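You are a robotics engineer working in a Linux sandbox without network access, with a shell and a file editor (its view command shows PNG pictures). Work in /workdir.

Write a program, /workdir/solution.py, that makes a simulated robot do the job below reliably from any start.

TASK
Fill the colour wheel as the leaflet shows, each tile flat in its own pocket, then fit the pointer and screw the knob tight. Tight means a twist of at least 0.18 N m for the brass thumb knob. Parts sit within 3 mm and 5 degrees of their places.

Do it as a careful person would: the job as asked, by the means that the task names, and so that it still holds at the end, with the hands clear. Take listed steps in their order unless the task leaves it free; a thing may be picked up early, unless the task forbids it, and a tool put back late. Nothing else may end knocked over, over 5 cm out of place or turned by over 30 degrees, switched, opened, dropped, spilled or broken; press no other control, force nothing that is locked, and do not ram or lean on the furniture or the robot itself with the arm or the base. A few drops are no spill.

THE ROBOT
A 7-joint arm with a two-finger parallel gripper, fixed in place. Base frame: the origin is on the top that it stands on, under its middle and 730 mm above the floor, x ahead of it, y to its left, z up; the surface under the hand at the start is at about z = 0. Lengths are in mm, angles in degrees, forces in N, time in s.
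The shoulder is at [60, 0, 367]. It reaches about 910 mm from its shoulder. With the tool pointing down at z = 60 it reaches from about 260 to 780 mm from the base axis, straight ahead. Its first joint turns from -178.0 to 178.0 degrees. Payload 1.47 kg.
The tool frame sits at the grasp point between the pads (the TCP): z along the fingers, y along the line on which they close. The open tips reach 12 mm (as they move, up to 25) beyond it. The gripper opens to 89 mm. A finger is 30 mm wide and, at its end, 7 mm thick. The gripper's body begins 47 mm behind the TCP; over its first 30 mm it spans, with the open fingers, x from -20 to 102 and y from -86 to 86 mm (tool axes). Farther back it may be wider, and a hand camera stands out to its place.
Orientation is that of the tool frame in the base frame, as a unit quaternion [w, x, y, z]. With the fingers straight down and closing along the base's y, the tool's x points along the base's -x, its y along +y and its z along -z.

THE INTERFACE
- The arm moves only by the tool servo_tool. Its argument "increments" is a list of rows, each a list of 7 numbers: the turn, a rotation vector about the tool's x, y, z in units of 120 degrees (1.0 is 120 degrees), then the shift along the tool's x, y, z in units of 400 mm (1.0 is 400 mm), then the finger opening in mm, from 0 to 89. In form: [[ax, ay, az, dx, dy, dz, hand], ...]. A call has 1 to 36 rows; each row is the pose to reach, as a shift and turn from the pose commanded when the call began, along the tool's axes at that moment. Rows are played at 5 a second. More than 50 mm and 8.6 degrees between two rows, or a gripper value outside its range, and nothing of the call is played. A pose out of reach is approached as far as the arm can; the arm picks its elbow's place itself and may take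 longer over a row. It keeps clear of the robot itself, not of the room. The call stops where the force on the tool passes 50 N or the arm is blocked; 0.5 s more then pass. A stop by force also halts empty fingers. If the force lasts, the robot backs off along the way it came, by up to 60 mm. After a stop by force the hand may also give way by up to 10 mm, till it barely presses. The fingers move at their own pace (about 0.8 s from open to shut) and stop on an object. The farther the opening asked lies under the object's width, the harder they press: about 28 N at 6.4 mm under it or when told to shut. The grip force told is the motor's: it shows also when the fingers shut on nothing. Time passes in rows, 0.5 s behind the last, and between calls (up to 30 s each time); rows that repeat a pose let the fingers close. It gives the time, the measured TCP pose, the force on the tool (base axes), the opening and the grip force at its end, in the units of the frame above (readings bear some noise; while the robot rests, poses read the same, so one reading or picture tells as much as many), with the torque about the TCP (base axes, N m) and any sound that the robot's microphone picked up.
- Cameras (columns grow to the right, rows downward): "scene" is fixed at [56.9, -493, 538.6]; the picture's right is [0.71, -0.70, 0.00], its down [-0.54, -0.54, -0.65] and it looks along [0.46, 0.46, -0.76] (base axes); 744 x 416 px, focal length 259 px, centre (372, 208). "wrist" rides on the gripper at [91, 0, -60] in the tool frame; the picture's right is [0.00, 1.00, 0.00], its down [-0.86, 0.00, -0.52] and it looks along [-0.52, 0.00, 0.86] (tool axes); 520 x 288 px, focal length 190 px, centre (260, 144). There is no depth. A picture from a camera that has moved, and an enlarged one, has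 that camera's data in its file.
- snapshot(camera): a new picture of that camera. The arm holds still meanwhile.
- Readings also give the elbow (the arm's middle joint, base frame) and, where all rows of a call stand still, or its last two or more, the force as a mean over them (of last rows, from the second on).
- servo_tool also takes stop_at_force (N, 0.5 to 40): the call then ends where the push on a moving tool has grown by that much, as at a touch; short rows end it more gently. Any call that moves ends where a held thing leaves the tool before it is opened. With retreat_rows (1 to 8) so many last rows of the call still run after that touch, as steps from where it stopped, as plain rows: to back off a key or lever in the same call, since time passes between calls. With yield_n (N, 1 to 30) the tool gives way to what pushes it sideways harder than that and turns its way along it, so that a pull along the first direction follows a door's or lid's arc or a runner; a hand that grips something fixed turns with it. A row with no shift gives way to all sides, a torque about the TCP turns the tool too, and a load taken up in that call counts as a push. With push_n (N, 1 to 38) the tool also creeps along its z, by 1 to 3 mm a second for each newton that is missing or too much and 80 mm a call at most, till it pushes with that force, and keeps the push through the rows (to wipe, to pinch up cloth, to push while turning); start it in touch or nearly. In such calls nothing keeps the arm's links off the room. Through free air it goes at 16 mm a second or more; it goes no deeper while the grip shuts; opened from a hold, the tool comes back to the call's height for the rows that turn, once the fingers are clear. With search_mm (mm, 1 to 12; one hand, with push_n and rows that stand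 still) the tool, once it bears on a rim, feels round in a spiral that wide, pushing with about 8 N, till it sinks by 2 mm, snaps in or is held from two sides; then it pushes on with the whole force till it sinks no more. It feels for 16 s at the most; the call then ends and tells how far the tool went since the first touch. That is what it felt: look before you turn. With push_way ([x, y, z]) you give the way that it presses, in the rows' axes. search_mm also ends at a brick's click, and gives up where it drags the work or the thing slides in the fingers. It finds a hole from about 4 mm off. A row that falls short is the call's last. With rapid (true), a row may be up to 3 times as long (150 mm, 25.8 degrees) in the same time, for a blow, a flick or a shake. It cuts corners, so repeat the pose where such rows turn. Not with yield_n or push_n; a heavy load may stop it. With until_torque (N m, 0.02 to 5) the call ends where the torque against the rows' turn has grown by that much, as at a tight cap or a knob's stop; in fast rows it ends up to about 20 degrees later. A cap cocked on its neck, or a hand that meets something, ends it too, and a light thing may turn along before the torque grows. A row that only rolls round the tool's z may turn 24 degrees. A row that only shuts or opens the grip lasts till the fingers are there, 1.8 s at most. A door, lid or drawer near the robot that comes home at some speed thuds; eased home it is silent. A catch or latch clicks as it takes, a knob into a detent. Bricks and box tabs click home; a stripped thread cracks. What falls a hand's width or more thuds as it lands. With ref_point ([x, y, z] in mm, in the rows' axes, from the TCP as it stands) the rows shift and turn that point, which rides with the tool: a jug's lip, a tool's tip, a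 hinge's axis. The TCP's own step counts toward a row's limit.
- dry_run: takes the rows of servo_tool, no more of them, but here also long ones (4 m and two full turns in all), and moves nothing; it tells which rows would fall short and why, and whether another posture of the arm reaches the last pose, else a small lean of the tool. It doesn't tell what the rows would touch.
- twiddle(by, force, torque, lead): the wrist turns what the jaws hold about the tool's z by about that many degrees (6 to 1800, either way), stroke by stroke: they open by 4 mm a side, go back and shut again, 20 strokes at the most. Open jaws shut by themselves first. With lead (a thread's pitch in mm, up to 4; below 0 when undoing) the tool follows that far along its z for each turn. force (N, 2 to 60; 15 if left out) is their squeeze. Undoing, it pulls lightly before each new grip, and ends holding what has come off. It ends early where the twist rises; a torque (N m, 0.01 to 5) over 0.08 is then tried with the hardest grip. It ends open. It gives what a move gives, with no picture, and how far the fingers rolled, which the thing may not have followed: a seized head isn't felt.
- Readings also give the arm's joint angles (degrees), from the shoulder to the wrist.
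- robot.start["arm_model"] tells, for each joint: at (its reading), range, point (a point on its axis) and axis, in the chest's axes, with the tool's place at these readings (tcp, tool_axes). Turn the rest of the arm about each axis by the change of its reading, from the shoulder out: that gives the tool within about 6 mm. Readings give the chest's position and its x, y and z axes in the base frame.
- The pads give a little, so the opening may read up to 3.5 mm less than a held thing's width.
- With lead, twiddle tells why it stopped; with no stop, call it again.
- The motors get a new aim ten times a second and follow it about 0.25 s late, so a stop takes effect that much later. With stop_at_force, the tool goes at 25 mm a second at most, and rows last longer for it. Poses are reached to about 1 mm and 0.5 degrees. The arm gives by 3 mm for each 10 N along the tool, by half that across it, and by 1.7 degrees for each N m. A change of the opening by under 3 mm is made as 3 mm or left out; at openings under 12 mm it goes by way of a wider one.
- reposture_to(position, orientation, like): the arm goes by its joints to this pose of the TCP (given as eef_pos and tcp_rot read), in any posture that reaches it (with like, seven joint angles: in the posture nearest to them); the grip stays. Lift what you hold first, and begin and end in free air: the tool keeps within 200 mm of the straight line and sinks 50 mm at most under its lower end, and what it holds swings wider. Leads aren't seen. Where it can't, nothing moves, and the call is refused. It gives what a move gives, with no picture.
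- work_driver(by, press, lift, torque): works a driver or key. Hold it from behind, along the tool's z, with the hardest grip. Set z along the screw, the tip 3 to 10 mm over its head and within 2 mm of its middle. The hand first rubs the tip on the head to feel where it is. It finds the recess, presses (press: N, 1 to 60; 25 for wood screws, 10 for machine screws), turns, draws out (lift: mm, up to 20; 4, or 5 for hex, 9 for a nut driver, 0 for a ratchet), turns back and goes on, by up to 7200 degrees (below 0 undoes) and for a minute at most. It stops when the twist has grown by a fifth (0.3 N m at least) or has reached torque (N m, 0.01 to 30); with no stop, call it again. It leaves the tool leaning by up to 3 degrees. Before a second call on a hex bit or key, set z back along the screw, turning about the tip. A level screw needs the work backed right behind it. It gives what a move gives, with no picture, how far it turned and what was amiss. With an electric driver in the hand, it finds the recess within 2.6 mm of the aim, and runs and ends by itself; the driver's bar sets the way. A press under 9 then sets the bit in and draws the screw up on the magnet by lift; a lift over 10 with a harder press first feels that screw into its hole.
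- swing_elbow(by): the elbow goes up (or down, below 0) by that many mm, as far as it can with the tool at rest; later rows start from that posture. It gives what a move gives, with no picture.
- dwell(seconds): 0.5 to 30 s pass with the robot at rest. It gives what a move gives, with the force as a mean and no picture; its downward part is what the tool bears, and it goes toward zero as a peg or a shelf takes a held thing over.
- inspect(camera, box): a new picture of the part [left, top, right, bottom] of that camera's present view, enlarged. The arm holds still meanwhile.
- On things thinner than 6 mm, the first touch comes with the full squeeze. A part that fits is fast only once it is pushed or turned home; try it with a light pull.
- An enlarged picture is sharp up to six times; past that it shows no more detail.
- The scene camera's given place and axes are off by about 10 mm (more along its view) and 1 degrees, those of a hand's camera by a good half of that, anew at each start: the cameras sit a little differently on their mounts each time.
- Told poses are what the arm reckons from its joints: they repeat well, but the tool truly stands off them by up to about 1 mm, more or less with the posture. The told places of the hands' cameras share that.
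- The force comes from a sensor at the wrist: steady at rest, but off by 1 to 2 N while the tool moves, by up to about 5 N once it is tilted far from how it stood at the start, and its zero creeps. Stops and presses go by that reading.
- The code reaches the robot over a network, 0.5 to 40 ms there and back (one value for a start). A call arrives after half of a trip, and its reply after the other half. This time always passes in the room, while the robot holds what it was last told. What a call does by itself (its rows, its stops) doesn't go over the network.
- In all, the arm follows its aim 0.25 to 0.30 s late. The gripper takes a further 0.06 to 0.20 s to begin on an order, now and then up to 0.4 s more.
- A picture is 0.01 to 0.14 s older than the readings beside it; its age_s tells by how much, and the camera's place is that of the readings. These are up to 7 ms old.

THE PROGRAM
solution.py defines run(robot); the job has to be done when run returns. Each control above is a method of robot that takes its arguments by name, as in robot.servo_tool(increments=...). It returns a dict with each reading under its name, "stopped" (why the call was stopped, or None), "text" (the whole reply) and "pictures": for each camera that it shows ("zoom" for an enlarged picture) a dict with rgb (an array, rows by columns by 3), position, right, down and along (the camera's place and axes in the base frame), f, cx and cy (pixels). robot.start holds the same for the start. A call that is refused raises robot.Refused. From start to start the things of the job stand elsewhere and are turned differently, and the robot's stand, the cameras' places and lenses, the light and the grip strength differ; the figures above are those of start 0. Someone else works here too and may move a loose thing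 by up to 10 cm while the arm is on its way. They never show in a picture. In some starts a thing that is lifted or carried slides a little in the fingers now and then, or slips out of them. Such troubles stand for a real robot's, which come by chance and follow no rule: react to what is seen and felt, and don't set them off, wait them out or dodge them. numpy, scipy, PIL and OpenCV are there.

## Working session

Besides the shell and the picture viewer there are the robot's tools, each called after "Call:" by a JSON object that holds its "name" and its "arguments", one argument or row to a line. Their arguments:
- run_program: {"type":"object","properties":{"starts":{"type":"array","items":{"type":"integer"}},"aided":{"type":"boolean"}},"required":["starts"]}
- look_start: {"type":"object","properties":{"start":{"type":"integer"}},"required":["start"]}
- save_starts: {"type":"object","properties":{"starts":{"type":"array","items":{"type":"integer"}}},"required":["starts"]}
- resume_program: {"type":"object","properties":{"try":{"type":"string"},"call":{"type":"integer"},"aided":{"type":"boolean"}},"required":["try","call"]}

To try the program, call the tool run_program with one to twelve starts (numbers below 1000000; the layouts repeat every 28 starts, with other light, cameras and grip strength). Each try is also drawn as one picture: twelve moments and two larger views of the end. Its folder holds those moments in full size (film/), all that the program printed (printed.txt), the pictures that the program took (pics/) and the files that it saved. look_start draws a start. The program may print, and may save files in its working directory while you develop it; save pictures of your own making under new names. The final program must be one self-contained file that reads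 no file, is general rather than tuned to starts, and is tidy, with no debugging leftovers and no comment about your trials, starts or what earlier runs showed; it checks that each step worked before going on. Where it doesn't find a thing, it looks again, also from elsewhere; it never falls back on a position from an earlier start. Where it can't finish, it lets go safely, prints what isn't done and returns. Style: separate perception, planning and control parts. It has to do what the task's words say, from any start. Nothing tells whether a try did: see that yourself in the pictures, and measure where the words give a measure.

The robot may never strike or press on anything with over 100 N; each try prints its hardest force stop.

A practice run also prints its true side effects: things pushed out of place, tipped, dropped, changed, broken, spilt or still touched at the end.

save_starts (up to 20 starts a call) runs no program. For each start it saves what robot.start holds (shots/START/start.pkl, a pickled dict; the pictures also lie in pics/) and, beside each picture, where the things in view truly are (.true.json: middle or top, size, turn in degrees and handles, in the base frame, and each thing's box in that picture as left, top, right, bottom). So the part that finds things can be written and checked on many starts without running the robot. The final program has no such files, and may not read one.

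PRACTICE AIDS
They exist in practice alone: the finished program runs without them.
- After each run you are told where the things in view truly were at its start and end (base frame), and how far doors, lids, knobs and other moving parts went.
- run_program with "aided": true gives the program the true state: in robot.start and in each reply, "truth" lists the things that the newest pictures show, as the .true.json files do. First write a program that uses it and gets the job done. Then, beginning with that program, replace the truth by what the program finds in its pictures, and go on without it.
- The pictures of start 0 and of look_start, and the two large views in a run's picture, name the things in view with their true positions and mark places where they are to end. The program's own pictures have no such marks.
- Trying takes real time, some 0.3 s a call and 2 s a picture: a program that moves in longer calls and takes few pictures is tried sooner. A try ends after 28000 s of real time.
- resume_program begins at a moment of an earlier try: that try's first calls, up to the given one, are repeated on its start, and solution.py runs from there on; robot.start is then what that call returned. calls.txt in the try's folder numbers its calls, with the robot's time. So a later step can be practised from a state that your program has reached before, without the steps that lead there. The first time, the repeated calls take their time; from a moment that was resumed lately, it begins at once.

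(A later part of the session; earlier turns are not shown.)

View /workdir/dev/a.png

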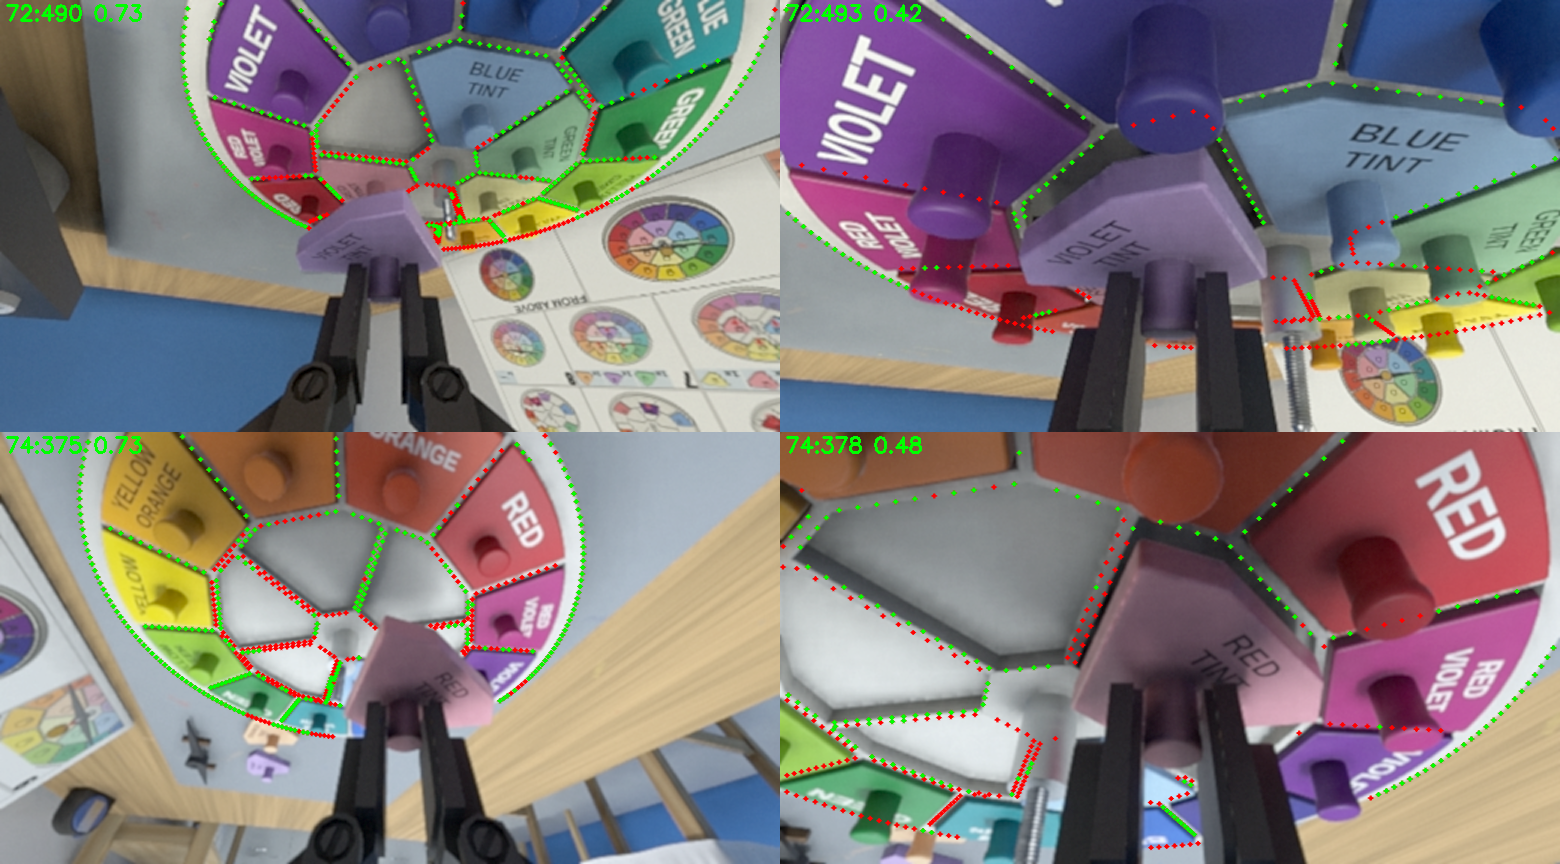

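```bash
cd /workdir; ls dev/src; wc -l dev/src/*; cat dev/src/60_job*
```

```text
00_head.py
10_geometry.py
20_kit.py
30_perception.py
32_wheel.py
34_parts.py
36_close.py
40_planning.py
45_site.py
50_control.py
60_job.py
   21 dev/src/00_head.py
  111 dev/src/10_geometry.py
  150 dev/src/20_kit.py
  176 dev/src/30_perception.py
  151 dev/src/32_wheel.py
  220 dev/src/34_parts.py
  133 dev/src/36_close.py
  401 dev/src/40_planning.py
   57 dev/src/45_site.py
  129 dev/src/50_control.py
  507 dev/src/60_job.py
 2056 total
# ======================================================================================
# The job
# ======================================================================================

ATTEMPTS = 12
# Places to look at, in the mat's frame: along its middle, along its near side, and beyond.
SURVEY = [(-420, 0), (-140, 0), (140, 0), (420, 0)]
WIDER_SURVEY = [(250, -200), (0, -190), (-250, -200), (-500, -150), (-380, 170), (380, 170), (500, -150)]
WIND_UP = 80.0             # how far the wrist is turned back before it screws the knob down
TIGHT = 0.2                # the twist, in N m, that the knob has to stand
NIPPED_UP = 0.28           # the twist that it is given if the pads hold


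def close_view(name):
    """From how far a part is viewed closely, and how many mm the picture's height spans."""
    return (260.0, 270.0) if name == "pointer" else (180.0, 140.0)


class Job:
    def __init__(self, robot):
        self.arm = Arm(robot.start)
        self.hand, self.planner = Hand(robot, self.arm), Planner(self.arm)
        self.site = self.load = self.left_at = None
        self.tried_grips, self.tried_sights = [], []
        self.tight = False

    # ---- Getting about and looking

    def spheres(self, opening=None):
        spheres = hand_spheres(opening or max(self.hand.opening, 14.0))
        if self.load is None:
            return spheres
        corners = apply(self.load.held, np.vstack(convex_pieces(self.load.name)))
        return np.vstack([spheres, np.c_[corners, np.ones(len(corners))]])

    def untwist(self):
        """Takes the tool, unturned, to the open space above the table, and there the arm into its plain posture."""
        hand = self.hand
        polar = self.arm.to_polar(hand.aim[None])
        polar[0] = np.clip(polar[0, 0], -80, 70), 390, 300, np.clip(-hand.joints[6], -90, 90), 0, 0
        goal = self.arm.from_polar(polar)[0]
        hand.play(steps_between(hand.aim, shift(z=max(CRUISE_HEIGHT + 70 - hand.aim[2, 3], 0)) @ hand.aim))
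        hand.play(steps_between(hand.aim, pose(hand.aim[:3, :3], goal[:3, 3])))
        if hand.tool[2, 3] > CRUISE_HEIGHT + 40:
            hand.straighten(goal)

    def travel(self, goal, opening=None, without=None):
        """Follows a clear route, and undoes any twist that the arm takes on where there is room for that."""
        hand, spheres = self.hand, self.spheres(opening)
        solids = self.site.solids(without or (self.load and self.load.name))
        if hand.stalled or hand.twist > 45 or abs(hand.joints[6]) > 165:
            self.untwist()
        hand.follow(self.planner.route(hand.aim, goal, spheres, solids), opening)
        if 25 < hand.twist < 60 and (apply(goal, spheres[:, :3])[:, 2] - spheres[:, 3]).min() > 75:
            hand.straighten(goal)

    def look_at(self, target, distance, height=None, slant=0.0, others=(), twist=None):
        """Takes the hand camera to where it shows the target, and a picture this many mm high."""
        opening = None if self.load else (WIDEST_OPENING if height is None else 60.0)
        twist = self.arm.to_polar(self.hand.aim[None])[0, 3] if twist is None else twist
        goal = self.planner.viewpoint(self.hand.mount, target, distance, slant, others, twist,
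                                      self.spheres(opening), self.site.solids())
        self.travel(goal, opening)
        return self.hand.look(None if height is None else target, height)

    def on_mat(self, x, y):
        return apply(self.site.mat, (x, y, 0))

    # ---- The survey

    def take_bearings(self):
        """Finds the wheel and the mat from afar, and raises the arm into its working posture."""
        scene = self.hand.look_from_scene()
        polar = self.arm.to_polar(self.hand.tool[None])
        polar[0, 1:3] = 360, 340
        self.hand.move(pose(self.hand.tool[:3, :3], self.arm.from_polar(polar)[0, :3, 3]), WIDEST_OPENING)
        polar[0, 3] = np.copysign(90, polar[0, 3])
        self.hand.straighten(self.arm.from_polar(polar)[0])
        for look in (lambda: scene, self.hand.look_from_scene, self.hand.look):
            view = look()
            wheel = find_wheel(view)
            if wheel is not None:
                self.site = Site(laid_flat(wheel, MAT_TOP), find_mat([view], wheel))
                return
        raise Setback("the wheel is not in sight")

    def calibrate(self):
        """Views the wheel from several poses to learn how the hand camera sits; returns the views."""
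        site, views, guesses = self.site, [], []
        self.hand.mount_error = np.eye(4)
        side = np.copysign(1, self.arm.to_polar(self.hand.aim[None])[0, 3])
        for offset, distance, twist in ((0, 300, 90), (50, 200, 45), (0, 260, 0), (-50, 200, -45), (0, 300, -90)):
            target = apply(site.wheel, (0, 0, WALL_TOP)) + offset * site.mat[:3, 0]
            view = self.look_at(target, distance, twist=side * twist)
            wheel = find_wheel(view)
            if wheel is not None:
                views, guesses, site.wheel = views + [view], guesses + [wheel], laid_flat(wheel, MAT_TOP)
        if len(views) < 4:
            raise Setback("the wheel showed in too few views")
        mount_error, wheel, shares = calibrate_mount(views, guesses)
        if min(shares) < 0.7:
            raise Setback("the views of the wheel disagree")
        self.hand.mount_error, site.wheel = mount_error, wheel
        for view in views:
            view.camera = view.camera @ mount_error
        return views

    def survey(self):
        if self.site is None:
            self.take_bearings()
        site, views = self.site, self.calibrate()
        site.mat = find_mat(views, site.wheel)
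        site.leaflet, site.palette = find_leaflet(views, site.mat), Palette(views, site.mat)
        for view in views[::2]:
            site.note(view)
        for x, y in SURVEY:
            site.note(self.look_at(self.on_mat(x, y), 380))
        for x, y in WIDER_SURVEY:
            loose = site.loose()
            if len(loose) == len(PARTS) and max(sighting.doubt for sighting in loose.values()) < 3.5:
                break
            self.glance(self.on_mat(x, y))

    def glance(self, target, slant=0.0):
        """Notes what lies round the target, if the camera can be brought there."""
        try:
            self.site.note(self.look_at(target, 300, slant=slant))
        except Setback as setback:
            print(f"could not look round: {setback}")

    # ---- Finding things again

    def relocate_wheel(self):
        site = self.site
        last = apply(site.wheel, (0, 0, WALL_TOP))
        for target, slant in ((last, 0), (last, 25), (self.on_mat(-120, 0), 0), (self.on_mat(120, 0), 0)):
            view = self.clear_of_parts(self.look_at(target, 330, slant=slant))
            wheel = find_wheel(view, site.fitted)
            if wheel is not None:
                site.wheel, _ = refine_wheel(view, laid_flat(wheel, MAT_TOP), site.fitted, (6, 4, 2))
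                return
        raise Setback("the wheel is not in sight")

    def clear_of_parts(self, view):
        """The view without the held part and the fitted pointer, which hide walls of the wheel."""
        if self.load:
            view = view.without(convex_pieces(self.load.name), view.tool @ self.load.held)
        if "pointer" in self.site.fitted:
            view = view.without(convex_pieces("pointer"), self.site.wheel @ seat_of("pointer"))
        return view

    def track_wheel(self, view, reaches):
        """The wheel's pose as this close view has it, or None if it is not where it was."""
        wheel, share = refine_wheel(self.clear_of_parts(view), self.site.wheel, self.site.fitted,
                                    reaches, (5, 5, 1, 0.2, 0.2, 3))
        if share < 0.55:
            return None
        self.site.wheel = laid_flat(wheel, MAT_TOP)
        return wheel

    def find(self, name):
        """A close sighting of a loose part: where it was last seen or let go, near there, or anywhere."""
        site, known = self.site, self.site.loose().get(name)
        places = [self.left_at] + ([known.blob.place] if known else [])
        for place in places + [self.on_mat(*spot) for spot in SURVEY + WIDER_SURVEY]:
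            if place is not None:
                self.glance(place)
            known = site.loose().get(name)
            if known is not None:
                view = self.look_at(known.blob.place, *close_view(name))
                site.forget(known.blob.place)
                site.note(view)
                seen = site.loose().get(name)
                if seen is not None and seen.blob.view is view:
                    self.left_at = None
                    return seen
        raise Setback(f"the {name} is not in sight")

    def pointer_on_stud(self):
        """The pose of the pointer if it was let go on the stud and is there, however turned; else None."""
        if self.left_at is None or norm(self.left_at[:2] - self.site.wheel[:2, 3]) > 30:
            return None
        self.relocate_wheel()
        seat = self.site.wheel @ seat_of("pointer")
        view = self.look_at(seat[:3, 3], *close_view("pointer"))
        guess = max((seat @ turn(z=spin) for spin in range(0, 180, 3)), key=lambda at: blade_contrast(view, at))
        part, share = refine_seated("pointer", view, self.site.palette, guess)
        return laid_flat(part, seat[2, 3]) if share > least_agreement("pointer") else None

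    def measure(self, name):
        """The pose of a loose part, from views on as many sides as it takes to be sure of it."""
        if name == "pointer" and (part := self.pointer_on_stud()) is not None:
            return part
        blobs = [self.find(name).blob]
        place, part, share = blobs[0].place, None, 0.0
        above = blobs[0].view.eye - place
        for sides, slant in enumerate((45, 45, 45) if name == "knob" else (35, 35, 25), 1):
            view = self.look_at(place, *close_view(name), slant, [above] + self.tried_sights[-3:])
            self.tried_sights.append(view.eye - place)
            blob = best_blob_near(name, view, self.site.palette, self.site.wheel, place, name in self.site.dropped)
            blobs += [blob] if blob else []
            if len(blobs) > 1 and (sides == 3 or (blob and name != "knob")):
                part, share = measure_part(name, blobs, self.site.palette)
                if share > 0.85:
                    break
        if share < least_agreement(name):
            raise Setback(f"the outline of the {name} is unclear")
        return laid_flat(part, part[2, 3]) if tilt_of(part) < (3 if name in TILE_COLOURS else 7) else part

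    # ---- Picking up and setting down

    def pick(self, name):
        site, hand, handle = self.site, self.hand, handle_of(name)
        part = self.measure(name)
        spins = {"pointer": (0, 180), "knob": range(0, 360, 45) if tilt_of(part) < 1 else ()}.get(name, (0,))
        seats = [site.wheel @ seat_of(name) @ turn(z=spin) for spin in spins]
        grip, seat = self.planner.choose_grip(name, part, seats, site.solids(name), self.tried_grips)
        self.tried_grips.append(part @ grip.pose)
        self.travel(part @ grip.pose @ shift(z=-BACK_OFF), grip.opening, without=name)
        view = hand.look(apply(part, (0, 0, handle.height / 2)), 160 if name == "pointer" else 110)
        edge_on = is_toppled(name, part)
        spread = (0.1, 0.1, 1, 0.1, 0.1, 0.1) if edge_on else (3, 3, 0.3, 0.3, 0.3, 4)
        part, share = refine_lying(name, [view], site.palette, part, spread)
        if share < least_agreement(name) / (2 if edge_on else 1):
            raise Setback(f"the {name} is no longer where it was")
        if hand.feel(part @ grip.pose) and apart(hand.tool, part @ grip.pose)[0] > 2.5:
            raise Setback(f"the fingers met something on their way to the {name}")
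        hand.set_opening(0.0)
        tips = shift(z=finger_tip(grip.width))
        missed_by = apply(inv(hand.tool) @ part @ grip.pose, tips[:3, 3]) - tips[:3, 3]
        held = shift(*missed_by * (1, 0, 1)) @ tips @ turn(*grip.swing) @ inv(grip.pose @ tips)
        self.load = Load(name, grip, held, None if seat is None else inv(site.wheel) @ seat)
        if not self.still_holds():
            raise Setback(f"the fingers shut to {hand.opening} mm on the {name}")
        site.forget(apply(part, (0, 0, handle.height / 2)))
        if name == "pointer" and not site.pointer_rests:
            site.pointer_rests = [block(laid_flat(part, MAT_TOP), (-70, 70), (-15, 15), (0, 8))]

    def still_holds(self):
        width = self.load.grip.width
        return 0.9 * width - 3 < self.hand.opening < width + 4.5

    def check_load(self, view):
        """Measures how the load sits in the fingers, which may have changed on the way.

        The knob mirrors the fingers, so its outline cannot follow a large slide; then it is taken anew.
        """
        load, palette = self.load, self.site.palette
        held, share = refine_held(load.name, view, palette, load.held)
        if share < 0.8 and load.name != "knob":
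            slid, slid_share = refine_held(load.name, view, palette, load.held, looseness=4)
            if slid_share > share + 0.05:
                held, share = slid, slid_share
        if share > 0.5:
            load.held = held
        elif load.name != "knob" or (share < 0.25 and len(self.tried_grips) < 4):
            load.seat = None
            raise Setback(f"it is unclear how the {load.name} sits in the fingers")

    def let_go(self):
        """Opens the fingers a little and draws the hand back along them."""
        if self.load is not None:
            self.site.dropped.append(self.load.name)
            self.left_at = np.r_[(self.hand.tool @ self.load.held)[:2, 3], MAT_TOP]
        self.load = None
        self.hand.set_opening(min(max(self.hand.opening, 14.0) + FINGER_GAP, WIDEST_OPENING))
        self.hand.settle()
        self.hand.withdraw(22)
        self.hand.move(self.hand.aim @ shift(z=-30), max(self.hand.opening, 60.0))

    def set_down(self):
        """Stands the load on a free patch of the mat."""
        site, hand, load = self.site, self.hand, self.load
        rest = self.planner.choose_rest(load, hand.tool[:3, 3], site.mat, site.solids(load.name))
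        self.travel(shift(z=BACK_OFF) @ rest @ inv(load.held))
        if not hand.feel(shift(z=5) @ rest @ inv(load.held)):
            hand.feel(shift(z=-8) @ rest @ inv(load.held), speed=5.0, force=3.0)
        if (hand.tool @ load.held)[2, 3] > rest[2, 3] + 15:
            self.glance(rest[:3, 3])
            raise Setback(f"the {load.name} met something on its way down")
        self.let_go()

    # ---- Fitting

    def tool_at_seat(self, wheel, height):
        """The tool pose that holds the load this high over its seat."""
        return wheel @ shift(z=height) @ self.load.seat @ inv(self.load.held)

    def height_over_seat(self, wheel):
        return (inv(wheel @ self.load.seat) @ self.hand.tool @ self.load.held)[2, 3]

    def sight_seat(self, span, reaches):
        """Measures the load and the wheel in one picture; returns the wheel's pose, or None."""
        view = self.hand.look(apply(self.hand.tool @ self.load.held, (0, 0, -span / 20)), span)
        self.check_load(view)
        return self.track_wheel(view, reaches)

    def bring_over_seat(self):
        """Carries the load to just above the pocket or the stud, wherever the wheel stands by then."""
        hand, load = self.hand, self.load
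        low = handle_of(load.name).entry + 6
        high = max(CRUISE_HEIGHT + 2 - MAT_TOP - load.seat[2, 3], low + 8)
        for _ in range(3):
            self.travel(self.tool_at_seat(self.site.wheel, high))
            wheel = self.sight_seat(190, (8, 5, 3, 1.5))
            if wheel is not None:
                hand.move(self.tool_at_seat(wheel, high))
                if hand.feel(self.tool_at_seat(wheel, low), speed=25.0):
                    raise Setback(f"the {load.name} met something above its seat")
                return
            self.relocate_wheel()
        raise Setback("the wheel does not stay in place")

    def touch_down(self):
        """Lines the load up by sight and lowers it to a light touch; returns the wheel's pose."""
        hand, name = self.hand, self.load.name
        entry = handle_of(name).entry
        wheel = self.sight_seat(170 if name == "pointer" else 110, (7, 4, 2, 1.2))
        if wheel is None:
            raise Setback("the wheel has moved")
        hand.move(self.tool_at_seat(wheel, entry + 4))
        hand.feel(self.tool_at_seat(wheel, -1.5), speed=4.0, force=3.0)
        return wheel

    def lift_off(self, wheel, touched_at):
        """Raises a load that stayed on the edge; an early touch shows that it slid down in the fingers."""
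        load, entry = self.load, handle_of(self.load.name).entry
        if touched_at > entry + 0.5:
            sight = (load.held - self.hand.mount)[:3, 3]
            load.held = shift(*sight * (entry - touched_at) / (self.hand.tool[2, :3] @ sight)) @ load.held
        self.hand.move(shift(z=max(entry + 5 - self.height_over_seat(wheel), 4)) @ self.hand.aim)

    def insert(self):
        """Works a tile into its pocket, or the pointer or the knob on to the stud.

        A part that sinks only a little under a push has slid in the fingers. A tile that will not
        go in is left on the wall, where it either drops in or is taken anew.
        """
        name = self.load.name
        inside = 8.5 if name == "knob" else 2.5
        self.bring_over_seat()
        for tries_left in (2, 1, 0):
            wheel = self.touch_down()
            touched_at = height = self.height_over_seat(wheel)
            for radius in (0.0, 0.8, 1.6, 2.4):
                if height > inside and (sank := self.hand.press(radius)) > 1.8:
                    height -= sank
            if height <= inside or (height < 9 and not tries_left):
                return
            self.lift_off(wheel, touched_at)
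        self.load.seat = None
        raise Setback(f"the {name} does not go in")

    def start_thread(self):
        """Gives the knob its first turns, until a light pull shows that the thread holds it."""
        hand = self.hand
        for _ in range(3):
            hand.twiddle(180, TIGHT)
            hand.set_opening(0.0)
            at_rest = hand.aim
            if not self.still_holds():
                raise Setback("the knob came off the stud")
            if hand.feel(shift(z=4) @ at_rest, speed=3.0):
                return
            hand.feel(shift(z=-1.5) @ at_rest, speed=3.0, force=3.0)
        self.load.seat = None
        raise Setback("the knob does not take the thread")

    def reach_for_knob(self):
        """Puts the open fingers round the knob on the stud, wherever the wheel stands by then."""
        hand, upright = self.hand, next(handle_grips("knob"))

        def grip():
            knob = self.site.wheel @ seat_of("knob") @ shift(z=2.5)
            spin = bearing(knob[:2, 3] - self.arm.shoulder[:2]) + WIND_UP
            return shift(*knob[:3, 3]) @ turn(z=spin) @ upright.pose

        for _ in range(3):
            self.travel(grip() @ shift(z=-BACK_OFF), upright.opening)
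            if self.track_wheel(hand.look(self.site.wheel[:3, 3], 230), (8, 5, 3, 1.5)) is not None:
                hand.move(grip() @ shift(z=-25))
                if hand.feel(grip()):
                    raise Setback("the fingers met something on their way to the knob")
                return
            self.relocate_wheel()
        raise Setback("the wheel does not stay in place")

    def tighten(self):
        """Screws the knob down, lining the hand up anew every few turns, then nips it up and tries it."""
        hand = self.hand
        for _ in range(5):
            self.reach_for_knob()
            if hand.twiddle(900, TIGHT):
                hand.twiddle(90, NIPPED_UP)
                self.tight = hand.twiddle(30, TIGHT)
            self.let_go()
            if self.tight:
                return
        raise Setback("the knob does not get tight")

    def sits_right(self, name, view):
        """Whether a view shows the part in its place, given that the wheel is where it was."""
        site = self.site
        site.fitted.append(name)
        wheel = self.track_wheel(view, (4, 2, 1.2))
        site.fitted.pop()
        if wheel is None:
            return False
        for upper in {"pointer", "knob"} & set(site.fitted):
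            if PARTS.index(upper) > PARTS.index(name):
                view = view.without(convex_pieces(upper), wheel @ seat_of(upper))
        part, share = refine_seated(name, view, site.palette, wheel @ seat_of(name))
        distance, angle = apart(wheel @ seat_of(name), part)
        return share > least_agreement(name) and distance < 2.2 and (name == "knob" or angle < 3.5)

    def seat_middle(self, name):
        return apply(self.site.wheel @ seat_of(name), (0, 0, 8))

    def looks_seated(self, name):
        """Whether the part looks right from where the hand is."""
        return self.sits_right(name, self.hand.look(self.seat_middle(name), close_view(name)[1]))

    def proves_seated(self, name):
        """Whether the part looks right from close by and from the side."""
        self.relocate_wheel()
        return self.sits_right(name, self.look_at(self.seat_middle(name), *close_view(name), slant=40))

    def review(self):
        """Looks at all that was fitted once more, and counts what no longer sits right as not done."""
        self.relocate_wheel()
        doubtful = [name for name in tuple(self.site.fitted) if not self.looks_seated(name)]
        for name in doubtful:
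            if not self.proves_seated(name):
                self.site.fitted.remove(name)

    def fit(self, name):
        for _ in range(4):
            if self.load is None:
                self.pick(name)
            if self.load.seat is not None:
                break
            self.set_down()
        else:
            raise Setback(f"no grip on the {name} serves to fit it")
        self.insert()
        if name == "knob":
            self.start_thread()
        self.let_go()
        if not (name == "knob" or self.looks_seated(name) or self.proves_seated(name)):
            raise Setback(f"the {name} does not sit right")
        self.site.fitted.append(name)
        self.tried_grips, self.tried_sights, self.left_at = [], [], None

    # ---- The whole

    def recover(self):
        """Gets the hand free after a setback."""
        hand = self.hand
        if self.load is not None and not self.still_holds():
            self.let_go()
        elif hand.tool[2, 3] < CRUISE_HEIGHT + 20:
            hand.settle()
            if self.load is None:
                hand.withdraw(25)
            else:
                hand.play([shift(z=15) @ hand.aim])

    def persist(self, step, *arguments):
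        for attempt in range(ATTEMPTS):
            try:
                if attempt:
                    self.recover()
                return step(*arguments)
            except Setback as setback:
                print(f"setback: {setback}")
        raise Setback("too many setbacks")

    def complete(self):
        self.persist(self.survey)
        for _ in range(2):
            for name in TILE_COLOURS:
                if name not in self.site.fitted:
                    self.persist(self.fit, name)
            self.persist(self.review)
            if len(self.site.fitted) == len(TILE_COLOURS):
                break
        self.persist(self.fit, "pointer")
        self.persist(self.fit, "knob")
        self.persist(self.tighten)
        self.persist(self.review)

    def stand_clear(self):
        if self.load is not None:
            self.set_down()
        if self.site is not None:
            self.look_at(self.site.wheel[:3, 3], 330)


def run(robot):
    job = Job(robot)
    for step in (job.complete, lambda: job.persist(job.stand_clear)):
        try:
            step()
        except Setback as setback:
            print(f"giving up: {setback}")
    undone = (job.site.unfitted() if job.site else list(PARTS)) + ([] if job.tight else ["tightening"])
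    print(f"not done: {', '.join(undone)}" if undone else "done: the wheel is full, the pointer on, the knob tight")
```

```bash
cd /workdir; cat dev/src/00_head.py dev/src/10_geometry.py dev/src/20_kit.py dev/src/30_perception.py
```

```text
"""Fill the colour wheel as its leaflet shows, fit the pointer and screw the knob tight.

The file has six parts: geometry helpers, the shapes of the kit and of the hand, perception,
planning, control, and the job that ties them together. Lengths are in mm, angles in degrees,
forces in N. A pose is a 4 x 4 matrix, given in the base frame unless its name says otherwise.
"""

import copy
import itertools
from dataclasses import dataclass, replace

import cv2
import numpy as np
from scipy.optimize import linear_sum_assignment
from scipy.spatial.transform import Rotation


class Setback(Exception):
    """A step did not work out; the job looks again and repeats it."""


# ======================================================================================
# Geometry
# ======================================================================================

UP = np.array([0.0, 0.0, 1.0])
inv = np.linalg.inv
norm = np.linalg.norm


def pose(rotation=np.eye(3), position=(0, 0, 0)):
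    matrix = np.eye(4)
    matrix[:3, :3], matrix[:3, 3] = rotation, position
    return matrix


def shift(x=0.0, y=0.0, z=0.0):
    return pose(position=(x, y, z))


def turn(x=0.0, y=0.0, z=0.0):
    """The rotation by the rotation vector (x, y, z)."""
    return pose(cv2.Rodrigues(np.radians([x, y, z]))[0])


def nudge(step):
    """The pose made of a shift, step[:3], and a rotation vector, step[3:]."""
    return shift(*step[:3]) @ turn(*step[3:6])


def difference(start, end):
    """The step for which start @ nudge(step) is end."""
    relative = inv(start) @ end
    return np.r_[relative[:3, 3], Rotation.from_matrix(relative[:3, :3]).as_rotvec(degrees=True)]


def apart(first, second):
    """The distance and the angle between two poses."""
    step = difference(first, second)
    return norm(step[:3]), norm(step[3:])


def apply(matrix, points):
    return np.asarray(points) @ matrix[:3, :3].T + matrix[:3, 3]


def unit(vectors):
    return vectors / np.maximum(norm(vectors, axis=-1, keepdims=True), 1e-9)


def wrap(angle):
    return (angle + 180.0) % 360.0 - 180.0


def bearing(vector):
    return np.degrees(np.arctan2(vector[1], vector[0]))


def angle_between(first, second):
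    return np.degrees(np.arccos(np.clip(np.sum(unit(first) * unit(second), axis=-1), -1, 1)))


def tilt_of(matrix):
    return angle_between(matrix[:3, 2], UP)


def laid_flat(matrix, height):
    """The level pose at this height that has the same place and heading."""
    return shift(*matrix[:2, 3], height) @ turn(z=bearing(matrix[:, 0]))


def ring(radius, z=0.0, count=24, first=0.0, last=None):
    """Points on a circle round the z axis, or on its arc from the bearing first to last."""
    end = first + 360.0 if last is None else last
    angles = np.radians(np.linspace(first, end, count, endpoint=last is not None))
    return np.c_[radius * np.cos(angles), radius * np.sin(angles), np.full(count, float(z))]


def box_corners(xs, ys, zs):
    return np.array(list(itertools.product(xs, ys, zs)), float)


def sample_edges(starts, ends, spacing):
    """Evenly spaced points on straight edges, and the direction of the edge at each."""
    lengths = norm(ends - starts, axis=1)
    reached = np.cumsum(lengths)
    places = np.arange(spacing / 2, reached[-1], spacing)
    index = np.searchsorted(reached, places)
    directions = unit(ends - starts)[index]
    return ends[index] - directions * (reached[index] - places)[:, None], directions


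def sample_outline(corners, spacing):
    return sample_edges(corners, np.roll(corners, -1, axis=0), spacing)


def solve(residuals, start, spread, tolerance, rounds=6):
    """Robust Gauss-Newton fit of parameters that are expected within spread of zero."""
    values, spread = np.array(start, float), np.asarray(spread, float)
    for _ in range(rounds):
        errors = residuals(values)
        slopes = np.array([(residuals(values + 0.01 * axis) - errors) / 0.01
                           for axis in np.eye(len(values))])
        weights = 1 / (tolerance ** 2 + errors ** 2) / max(1.0, len(errors) / 40)
        step = np.linalg.solve((slopes * weights) @ slopes.T + np.diag(spread ** -2),
                               -(slopes * weights) @ errors - values / spread ** 2)
        values += step
        if np.abs(step).max() < 0.01:
            break
    return values


# ======================================================================================
# Shapes of the kit and of the hand
# ======================================================================================

MAT_TOP = 12.0
MAT_SIZE = (880.0, 350.0)
LEAFLET_SIZE, LEAFLET_LEAN, LEAFLET_FOOT = (420.0, 297.0), 60.0, 7.0

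# The wheel's frame lies under its middle, with x towards the yellow dot.
WHEEL_RADIUS, RIM_INSIDE = 135.0, 127.0
POCKET_FLOOR, WALL_TOP, HALF_WALL = 22.0, 28.0, 1.2
RING_APOTHEM, HUB_APOTHEM, DOT_CIRCLE = 76.6, 19.6, 101.0
PILLAR_RADIUS, PILLAR_TOP, STUD_RADIUS, STUD_TOP = 8.0, 53.0, 3.0, 77.0

# A tile's frame lies under its peg, with x pointing away from the wheel's middle.
TILE_PLAY, TILE_THICKNESS, PEG_RADIUS, PEG_TOP = 1.0, 8.0, 7.0, 25.0
HUE_PEG_CIRCLE, TINT_PEG_CIRCLE = 95.5, 45.0

# The frames of the pointer and the knob lie under their bores.
HUB_RADIUS, HUB_HEIGHT, BLADE_LENGTH, BLADE_THICKNESS = 12.0, 12.0, 100.0, 4.0
KNOB_RADIUS, KNOB_HEIGHT, STEM_RADIUS, STEM_HEIGHT = 13.8, 19.0, 7.6, 4.2
THREAD_PITCH = 1.1

WIDEST_OPENING = 89.0

# The hues run clockwise from the yellow dot; each tint lies inside its hue.
HUES = ("yellow", "yellow orange", "orange", "red orange", "red", "red violet",
        "violet", "blue violet", "blue", "blue green", "green", "yellow green")
# The tiles in the leaflet's order, with their colours in light that shows the mat as grey 120.
TILE_COLOURS = {
    "blue": (66, 94, 165), "red": (161, 51, 51), "yellow": (214, 195, 42),
    "green": (45, 94, 53), "violet": (103, 52, 126), "orange": (210, 113, 49),
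    "red violet": (138, 43, 89), "red orange": (182, 73, 50), "yellow orange": (172, 121, 30),
    "yellow green": (95, 127, 34), "blue green": (35, 104, 107), "blue violet": (69, 65, 110),
    "blue tint": (125, 148, 180), "red tint": (162, 109, 117), "yellow tint": (189, 176, 120),
    "green tint": (115, 158, 122), "violet tint": (152, 125, 172), "orange tint": (183, 144, 105),
}
PARTS = (*TILE_COLOURS, "pointer", "knob")


def is_tint(name):
    return name.endswith(" tint")


def pocket_turn(name):
    return turn(z=-30.0 * HUES.index(name.removesuffix(" tint")))


def pocket_outline(name, inset=0.0):
    """The corners of a pocket that lies on the wheel's x axis, anticlockwise, drawn in by inset."""
    gap = HALF_WALL + inset

    def on_wall(x, wall_bearing):
        angle = np.radians(wall_bearing)
        return x, x * np.tan(angle) - gap / np.cos(angle), 0.0

    if is_tint(name):
        outer = RING_APOTHEM - gap
        half = np.array([(outer, outer * np.tan(np.radians(15)), 0.0),
                         apply(turn(z=30), (outer, -gap, 0.0)), on_wall(HUB_APOTHEM + inset, 30)])
    else:
        outer = RIM_INSIDE - inset
        span = 15 - np.degrees(np.arcsin(gap / outer))
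        half = np.vstack([ring(outer, 0, 3, span / 5, span), on_wall(RING_APOTHEM + gap, 15)])
    return np.vstack([half[::-1] * (1, -1, 1), half])


def peg_circle(name):
    return TINT_PEG_CIRCLE if is_tint(name) else HUE_PEG_CIRCLE


def plate_outline(name, inset=0.0):
    """The corners of a tile's plate in its own frame."""
    return pocket_outline(name, TILE_PLAY + inset) - (peg_circle(name), 0, 0)


def is_toppled(name, placed):
    return name in TILE_COLOURS and tilt_of(placed) > 70


def seat_of(name):
    """Where a part belongs, in the wheel's frame."""
    if name == "pointer":
        return shift(z=PILLAR_TOP) @ turn(z=90)
    if name == "knob":
        return shift(z=PILLAR_TOP + HUB_HEIGHT)
    return pocket_turn(name) @ shift(peg_circle(name), 0, POCKET_FLOOR)


@dataclass
class Handle:
    """Where the pads pinch a part, and how far above its seat it meets its pocket or the stud."""
    height: float
    width: float
    finger_room: float
    entry: float


def handle_of(name):
    if name == "pointer":
        return Handle(7.5, 2 * HUB_RADIUS, 6.0, STUD_TOP - PILLAR_TOP)
    if name == "knob":
        return Handle(12.0, 2 * KNOB_RADIUS, 8.0, STUD_TOP - PILLAR_TOP - HUB_HEIGHT)
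    return Handle(21.0, 2 * PEG_RADIUS, 10.0, WALL_TOP - POCKET_FLOOR)


def prism(outline, bottom, top):
    return np.vstack([outline + (0, 0, bottom), outline + (0, 0, top)])


def convex_pieces(name):
    """The corners of the convex pieces that make up a part, in its own frame."""
    if name == "pointer":
        half = np.array([(HUB_RADIUS, 6.5, 0), (90, 1.0, 0), (BLADE_LENGTH - 2, 0.3, 0)])
        blade = np.vstack([half * (x, y, 1) for x in (-1, 1) for y in (-1, 1)])
        return [prism(blade, 0, BLADE_THICKNESS), prism(ring(HUB_RADIUS), 0.3, HUB_HEIGHT - 0.3)]
    if name == "knob":
        head = [ring(STEM_RADIUS, STEM_HEIGHT), prism(ring(KNOB_RADIUS), STEM_HEIGHT + 3.3, KNOB_HEIGHT - 1.2),
                ring(KNOB_RADIUS - 1.4, KNOB_HEIGHT)]
        return [np.vstack(head), prism(ring(STEM_RADIUS), 0, STEM_HEIGHT)]
    return [prism(plate_outline(name), 0.3, TILE_THICKNESS - 0.3),
            prism(ring(PEG_RADIUS - 0.3, count=16), TILE_THICKNESS, PEG_TOP - 0.5)]


def finger_tip(opening):
    """How far the finger tips reach beyond the TCP; they swing on 55 mm links."""
    return 25.0 - 0.88 * (55.0 - np.sqrt(55.0 ** 2 - (opening / 2 - 7.0) ** 2))


def finger_boxes(opening):
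    """Boxes in the tool frame that enclose what the hand camera sees of the fingers."""
    inner, tip = opening / 2, finger_tip(opening)
    parts = (((-16, 16), (inner - 1.0, inner + 8.5), (tip - 16, tip + 1.5)),
             ((-16, 16), (inner - 1.0, inner + 14.5), (tip - 50, tip - 12)),
             ((-20, 20), (inner + 2.0, inner + 24.0), (tip - 60, tip - 33)),
             ((-20, 20), (inner + 2.0, inner + 45.0), (tip - 70, tip - 50)))
    return [box_corners(*part) * (1, side, 1) for part in parts for side in (-1, 1)]


def hand_spheres(opening):
    """Spheres (x, y, z, radius) in the tool frame that stand for the hand and its camera."""
    inner, tip = opening / 2, finger_tip(opening)
    half = [(x, inner + 3.5, tip - 3.5, 3.5) for x in (-12, 0, 12)]
    half += [(x, inner + 7, tip - back, 8) for x in (-8, 8) for back in (20, 33)]
    half += [(0, inner + 14, tip - 45, 19), (0, inner + 28, tip - 68, 20),
             (0, 25, -75, 32), (0, 22, -115, 40), (90, 12, -62, 18)]
    middle = [(55, 0, -66, 22), (-35, 0, -108, 30), (0, 0, -160, 50)]
    return np.vstack([half, np.array(half) * (1, -1, 1, 1), middle])


# ======================================================================================
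# Perception: pictures and edges
# ======================================================================================

def camera_pose(picture):
    axes = np.array([picture["right"], picture["down"], picture["along"]], float).T
    return pose(Rotation.from_matrix(axes).as_matrix(), picture["position"])


def fill_hull(mask, pixels, value):
    corners = np.round(np.clip(pixels, -4000, 4000) * 16).astype(np.int32)
    cv2.fillConvexPoly(mask, cv2.convexHull(corners), value, shift=4)


class View:
    """A picture, the pose of its camera and the mask of what the fingers leave free."""

    def __init__(self, picture, camera, tool=None, opening=None):
        self.rgb = picture["rgb"].astype(np.float32)
        self.camera, self.tool = camera, tool
        self.focal = picture["f"]
        self.centre = np.array([picture["cx"], picture["cy"]]) - 0.5
        self.free = np.zeros(self.rgb.shape[:2], np.uint8)
        self.free[2:-2, 2:-2] = 1
        if tool is not None:
            for corners in finger_boxes(opening):
                fill_hull(self.free, self.project(apply(tool, corners)), 0)

    @property
    def eye(self):
        return self.camera[:3, 3]

    def project(self, points):
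        local = (points - self.eye) @ self.camera[:3, :3]
        return self.centre + self.focal * local[..., :2] / np.maximum(local[..., 2:], 1.0)

    def pixel_size(self, points):
        """The width of a pixel in mm at the distance of each point."""
        return np.maximum((points - self.eye) @ self.camera[:3, 2], 1.0) / self.focal

    def disc(self, diameter, least=3):
        """A round kernel about this many mm wide on the table in the middle of the picture."""
        middle = self.back_project(np.array(self.free.shape[::-1]) / 2, MAT_TOP)
        size = int(np.clip(diameter / self.pixel_size(middle), least, 61)) | 1
        return cv2.getStructuringElement(cv2.MORPH_ELLIPSE, (size, size))

    def back_project(self, pixels, height):
        """Where the rays through these pixels meet a level plane."""
        slopes = (np.asarray(pixels) - self.centre) / self.focal
        rays = np.concatenate([slopes, np.ones_like(slopes[..., :1])], -1) @ self.camera[:3, :3].T
        return self.eye + rays * (height - self.eye[2]) / np.minimum(rays[..., 2:], -1e-3)

    def read(self, image, pixels):
        """The values of an image of this view at an array of pixels, rows by columns by 2."""
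        pixels = np.clip(pixels, -9, 9999).astype(np.float32)
        return cv2.remap(image, pixels, None, cv2.INTER_LINEAR)

    def shows(self, pixels):
        return self.read(self.free, pixels) > 0

    def cover(self, pieces, placed):
        """The mask of the pixels that convex pieces cover at this pose."""
        mask = np.zeros_like(self.free)
        for corners in pieces:
            fill_hull(mask, self.project(apply(placed, corners)), 1)
        return mask

    def without(self, pieces, placed):
        """This view with whatever lies behind the pieces left out."""
        rest = copy.copy(self)
        rest.free = self.free & ~cv2.dilate(self.cover(pieces, placed), self.disc(4))
        return rest


def level_grid(centre, half_width, step, height):
    """A square grid of points at one height; rows follow x and columns follow y."""
    offsets = np.arange(-half_width, half_width + step / 2, step)
    xs, ys = np.meshgrid(centre[0] + offsets, centre[1] + offsets, indexing="ij")
    return np.dstack([xs, ys, np.full_like(xs, height)])


def opponents(rgb):
    """Two colour values, red-green and yellow-blue, that are zero on all greys."""
    return rgb @ np.array([[0.707, -0.707, 0.0], [0.408, 0.408, -0.816]], np.float32).T


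def chroma(rgb):
    """The opponent values in a scale that shade hardly changes."""
    return opponents(rgb) / (rgb.max(axis=-1, keepdims=True) + 8)


def brightness(view):
    """The logarithm of the weakest colour channel: high on white things only."""
    return np.log(view.rgb.min(axis=2) + 30)


@dataclass
class Edges:
    """Model points, each with the place in a view where its edge was seen."""
    view: View
    points: np.ndarray
    pixels: np.ndarray
    normals: np.ndarray
    sought: int

    def errors(self, placed):
        """By how many mm the model, placed at this pose, misses the edges."""
        points = apply(placed, self.points)
        misses = np.sum((self.view.project(points) - self.pixels) * self.normals, axis=1)
        return misses * self.view.pixel_size(points)

    def centred(self, image):
        """These edges, each moved to the middle of its step in an image that blurs evenly."""
        if not len(self.pixels):
            return self
        offsets = np.arange(-3.0, 3.1, 0.5)
        lines = self.pixels[:, None] + self.normals[:, None] * offsets[:, None]
        profiles = self.view.read(cv2.GaussianBlur(image, (0, 0), 0.5), lines)
        profiles -= profiles[:, :1]
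        step = profiles[:, -1:]
        inside = np.sum(profiles * step, axis=2) / (np.sum(step ** 2, axis=2) + 1e-3)
        moves = offsets[-1] + 0.25 - 0.5 * np.clip(inside, 0, 1).sum(axis=1)
        return replace(self, pixels=self.pixels + self.normals * np.clip(moves, -2, 2)[:, None])

    def agreement(self, placed, tolerance):
        """The share of the edges sought that lie where the model has them."""
        limits = np.maximum(tolerance, 0.9 * self.view.pixel_size(apply(placed, self.points)))
        return np.sum(np.abs(self.errors(placed)) < limits) / max(self.sought, 20)


def find_edges(view, image, samples, placed, reach, least_step):
    """Looks within reach across each model edge for a step up of the image towards its left."""
    points, directions = samples
    world = apply(placed, points)
    pixels = view.project(world)
    along = unit(view.project(apply(placed, points + 0.1 * directions)) - pixels)
    normals = np.c_[along[:, 1], -along[:, 0]]
    reaches = np.clip(reach / view.pixel_size(world), 1.5, 40)
    offsets = np.arange(-np.ceil(reaches.max()) - 1.5, np.ceil(reaches.max()) + 1.6, 0.5)
    lines = pixels[:, None] + normals[:, None] * offsets[:, None]
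    profiles = sum(view.read(image, lines + side * along[:, None]) for side in (-1.2, 0, 1.2)) / 3
    free = view.shows(lines)
    steps = np.where(free[:, 4:] & free[:, :-4], profiles[:, 4:] - profiles[:, :-4], np.inf)
    before, step, after = steps[:, :-2], steps[:, 1:-1], steps[:, 2:]
    nearness = 1 - 0.6 * (offsets[3:-3] / reaches[:, None]) ** 2
    peaks = np.isfinite(step) & (step >= before) & (step > after) & (step > least_step)
    scores = np.where(peaks & (nearness > 0.39), step, 0) * nearness
    visible = free[:, len(offsets) // 2]
    rows = np.flatnonzero((scores.max(axis=1) > 0) & visible)
    best = rows, scores[rows].argmax(axis=1)
    fine = 0.25 * (before[best] - after[best]) / (before[best] - 2 * step[best] + after[best])
    seen = pixels[rows] + normals[rows] * (offsets[3:-3][best[1]] + fine)[:, None]
    return Edges(view, points[rows], seen, normals[rows], int(visible.sum()))


def fit_edges(search, place, spread, reaches):
    """Fits parameters so that a model meets its edges, searching ever closer round it.

    place(values) gives the model's pose for each view; search(poses, reach) gives the Edges
    of each view. Returns the values and, for each view, the share of edges that agree.
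    """
    values = np.zeros(len(spread))
    for reach in reaches:
        found = search(place(values), reach)

        def residuals(trial):
            return np.concatenate([edges.errors(at) for edges, at in zip(found, place(trial))])

        values = solve(residuals, values, spread, tolerance=reach / 5)
    return values, [edges.agreement(at, reaches[-1] / 2) for edges, at in zip(found, place(values))]


def level_nudge(values):
    return shift(values[0], values[1]) @ turn(z=values[2])
```

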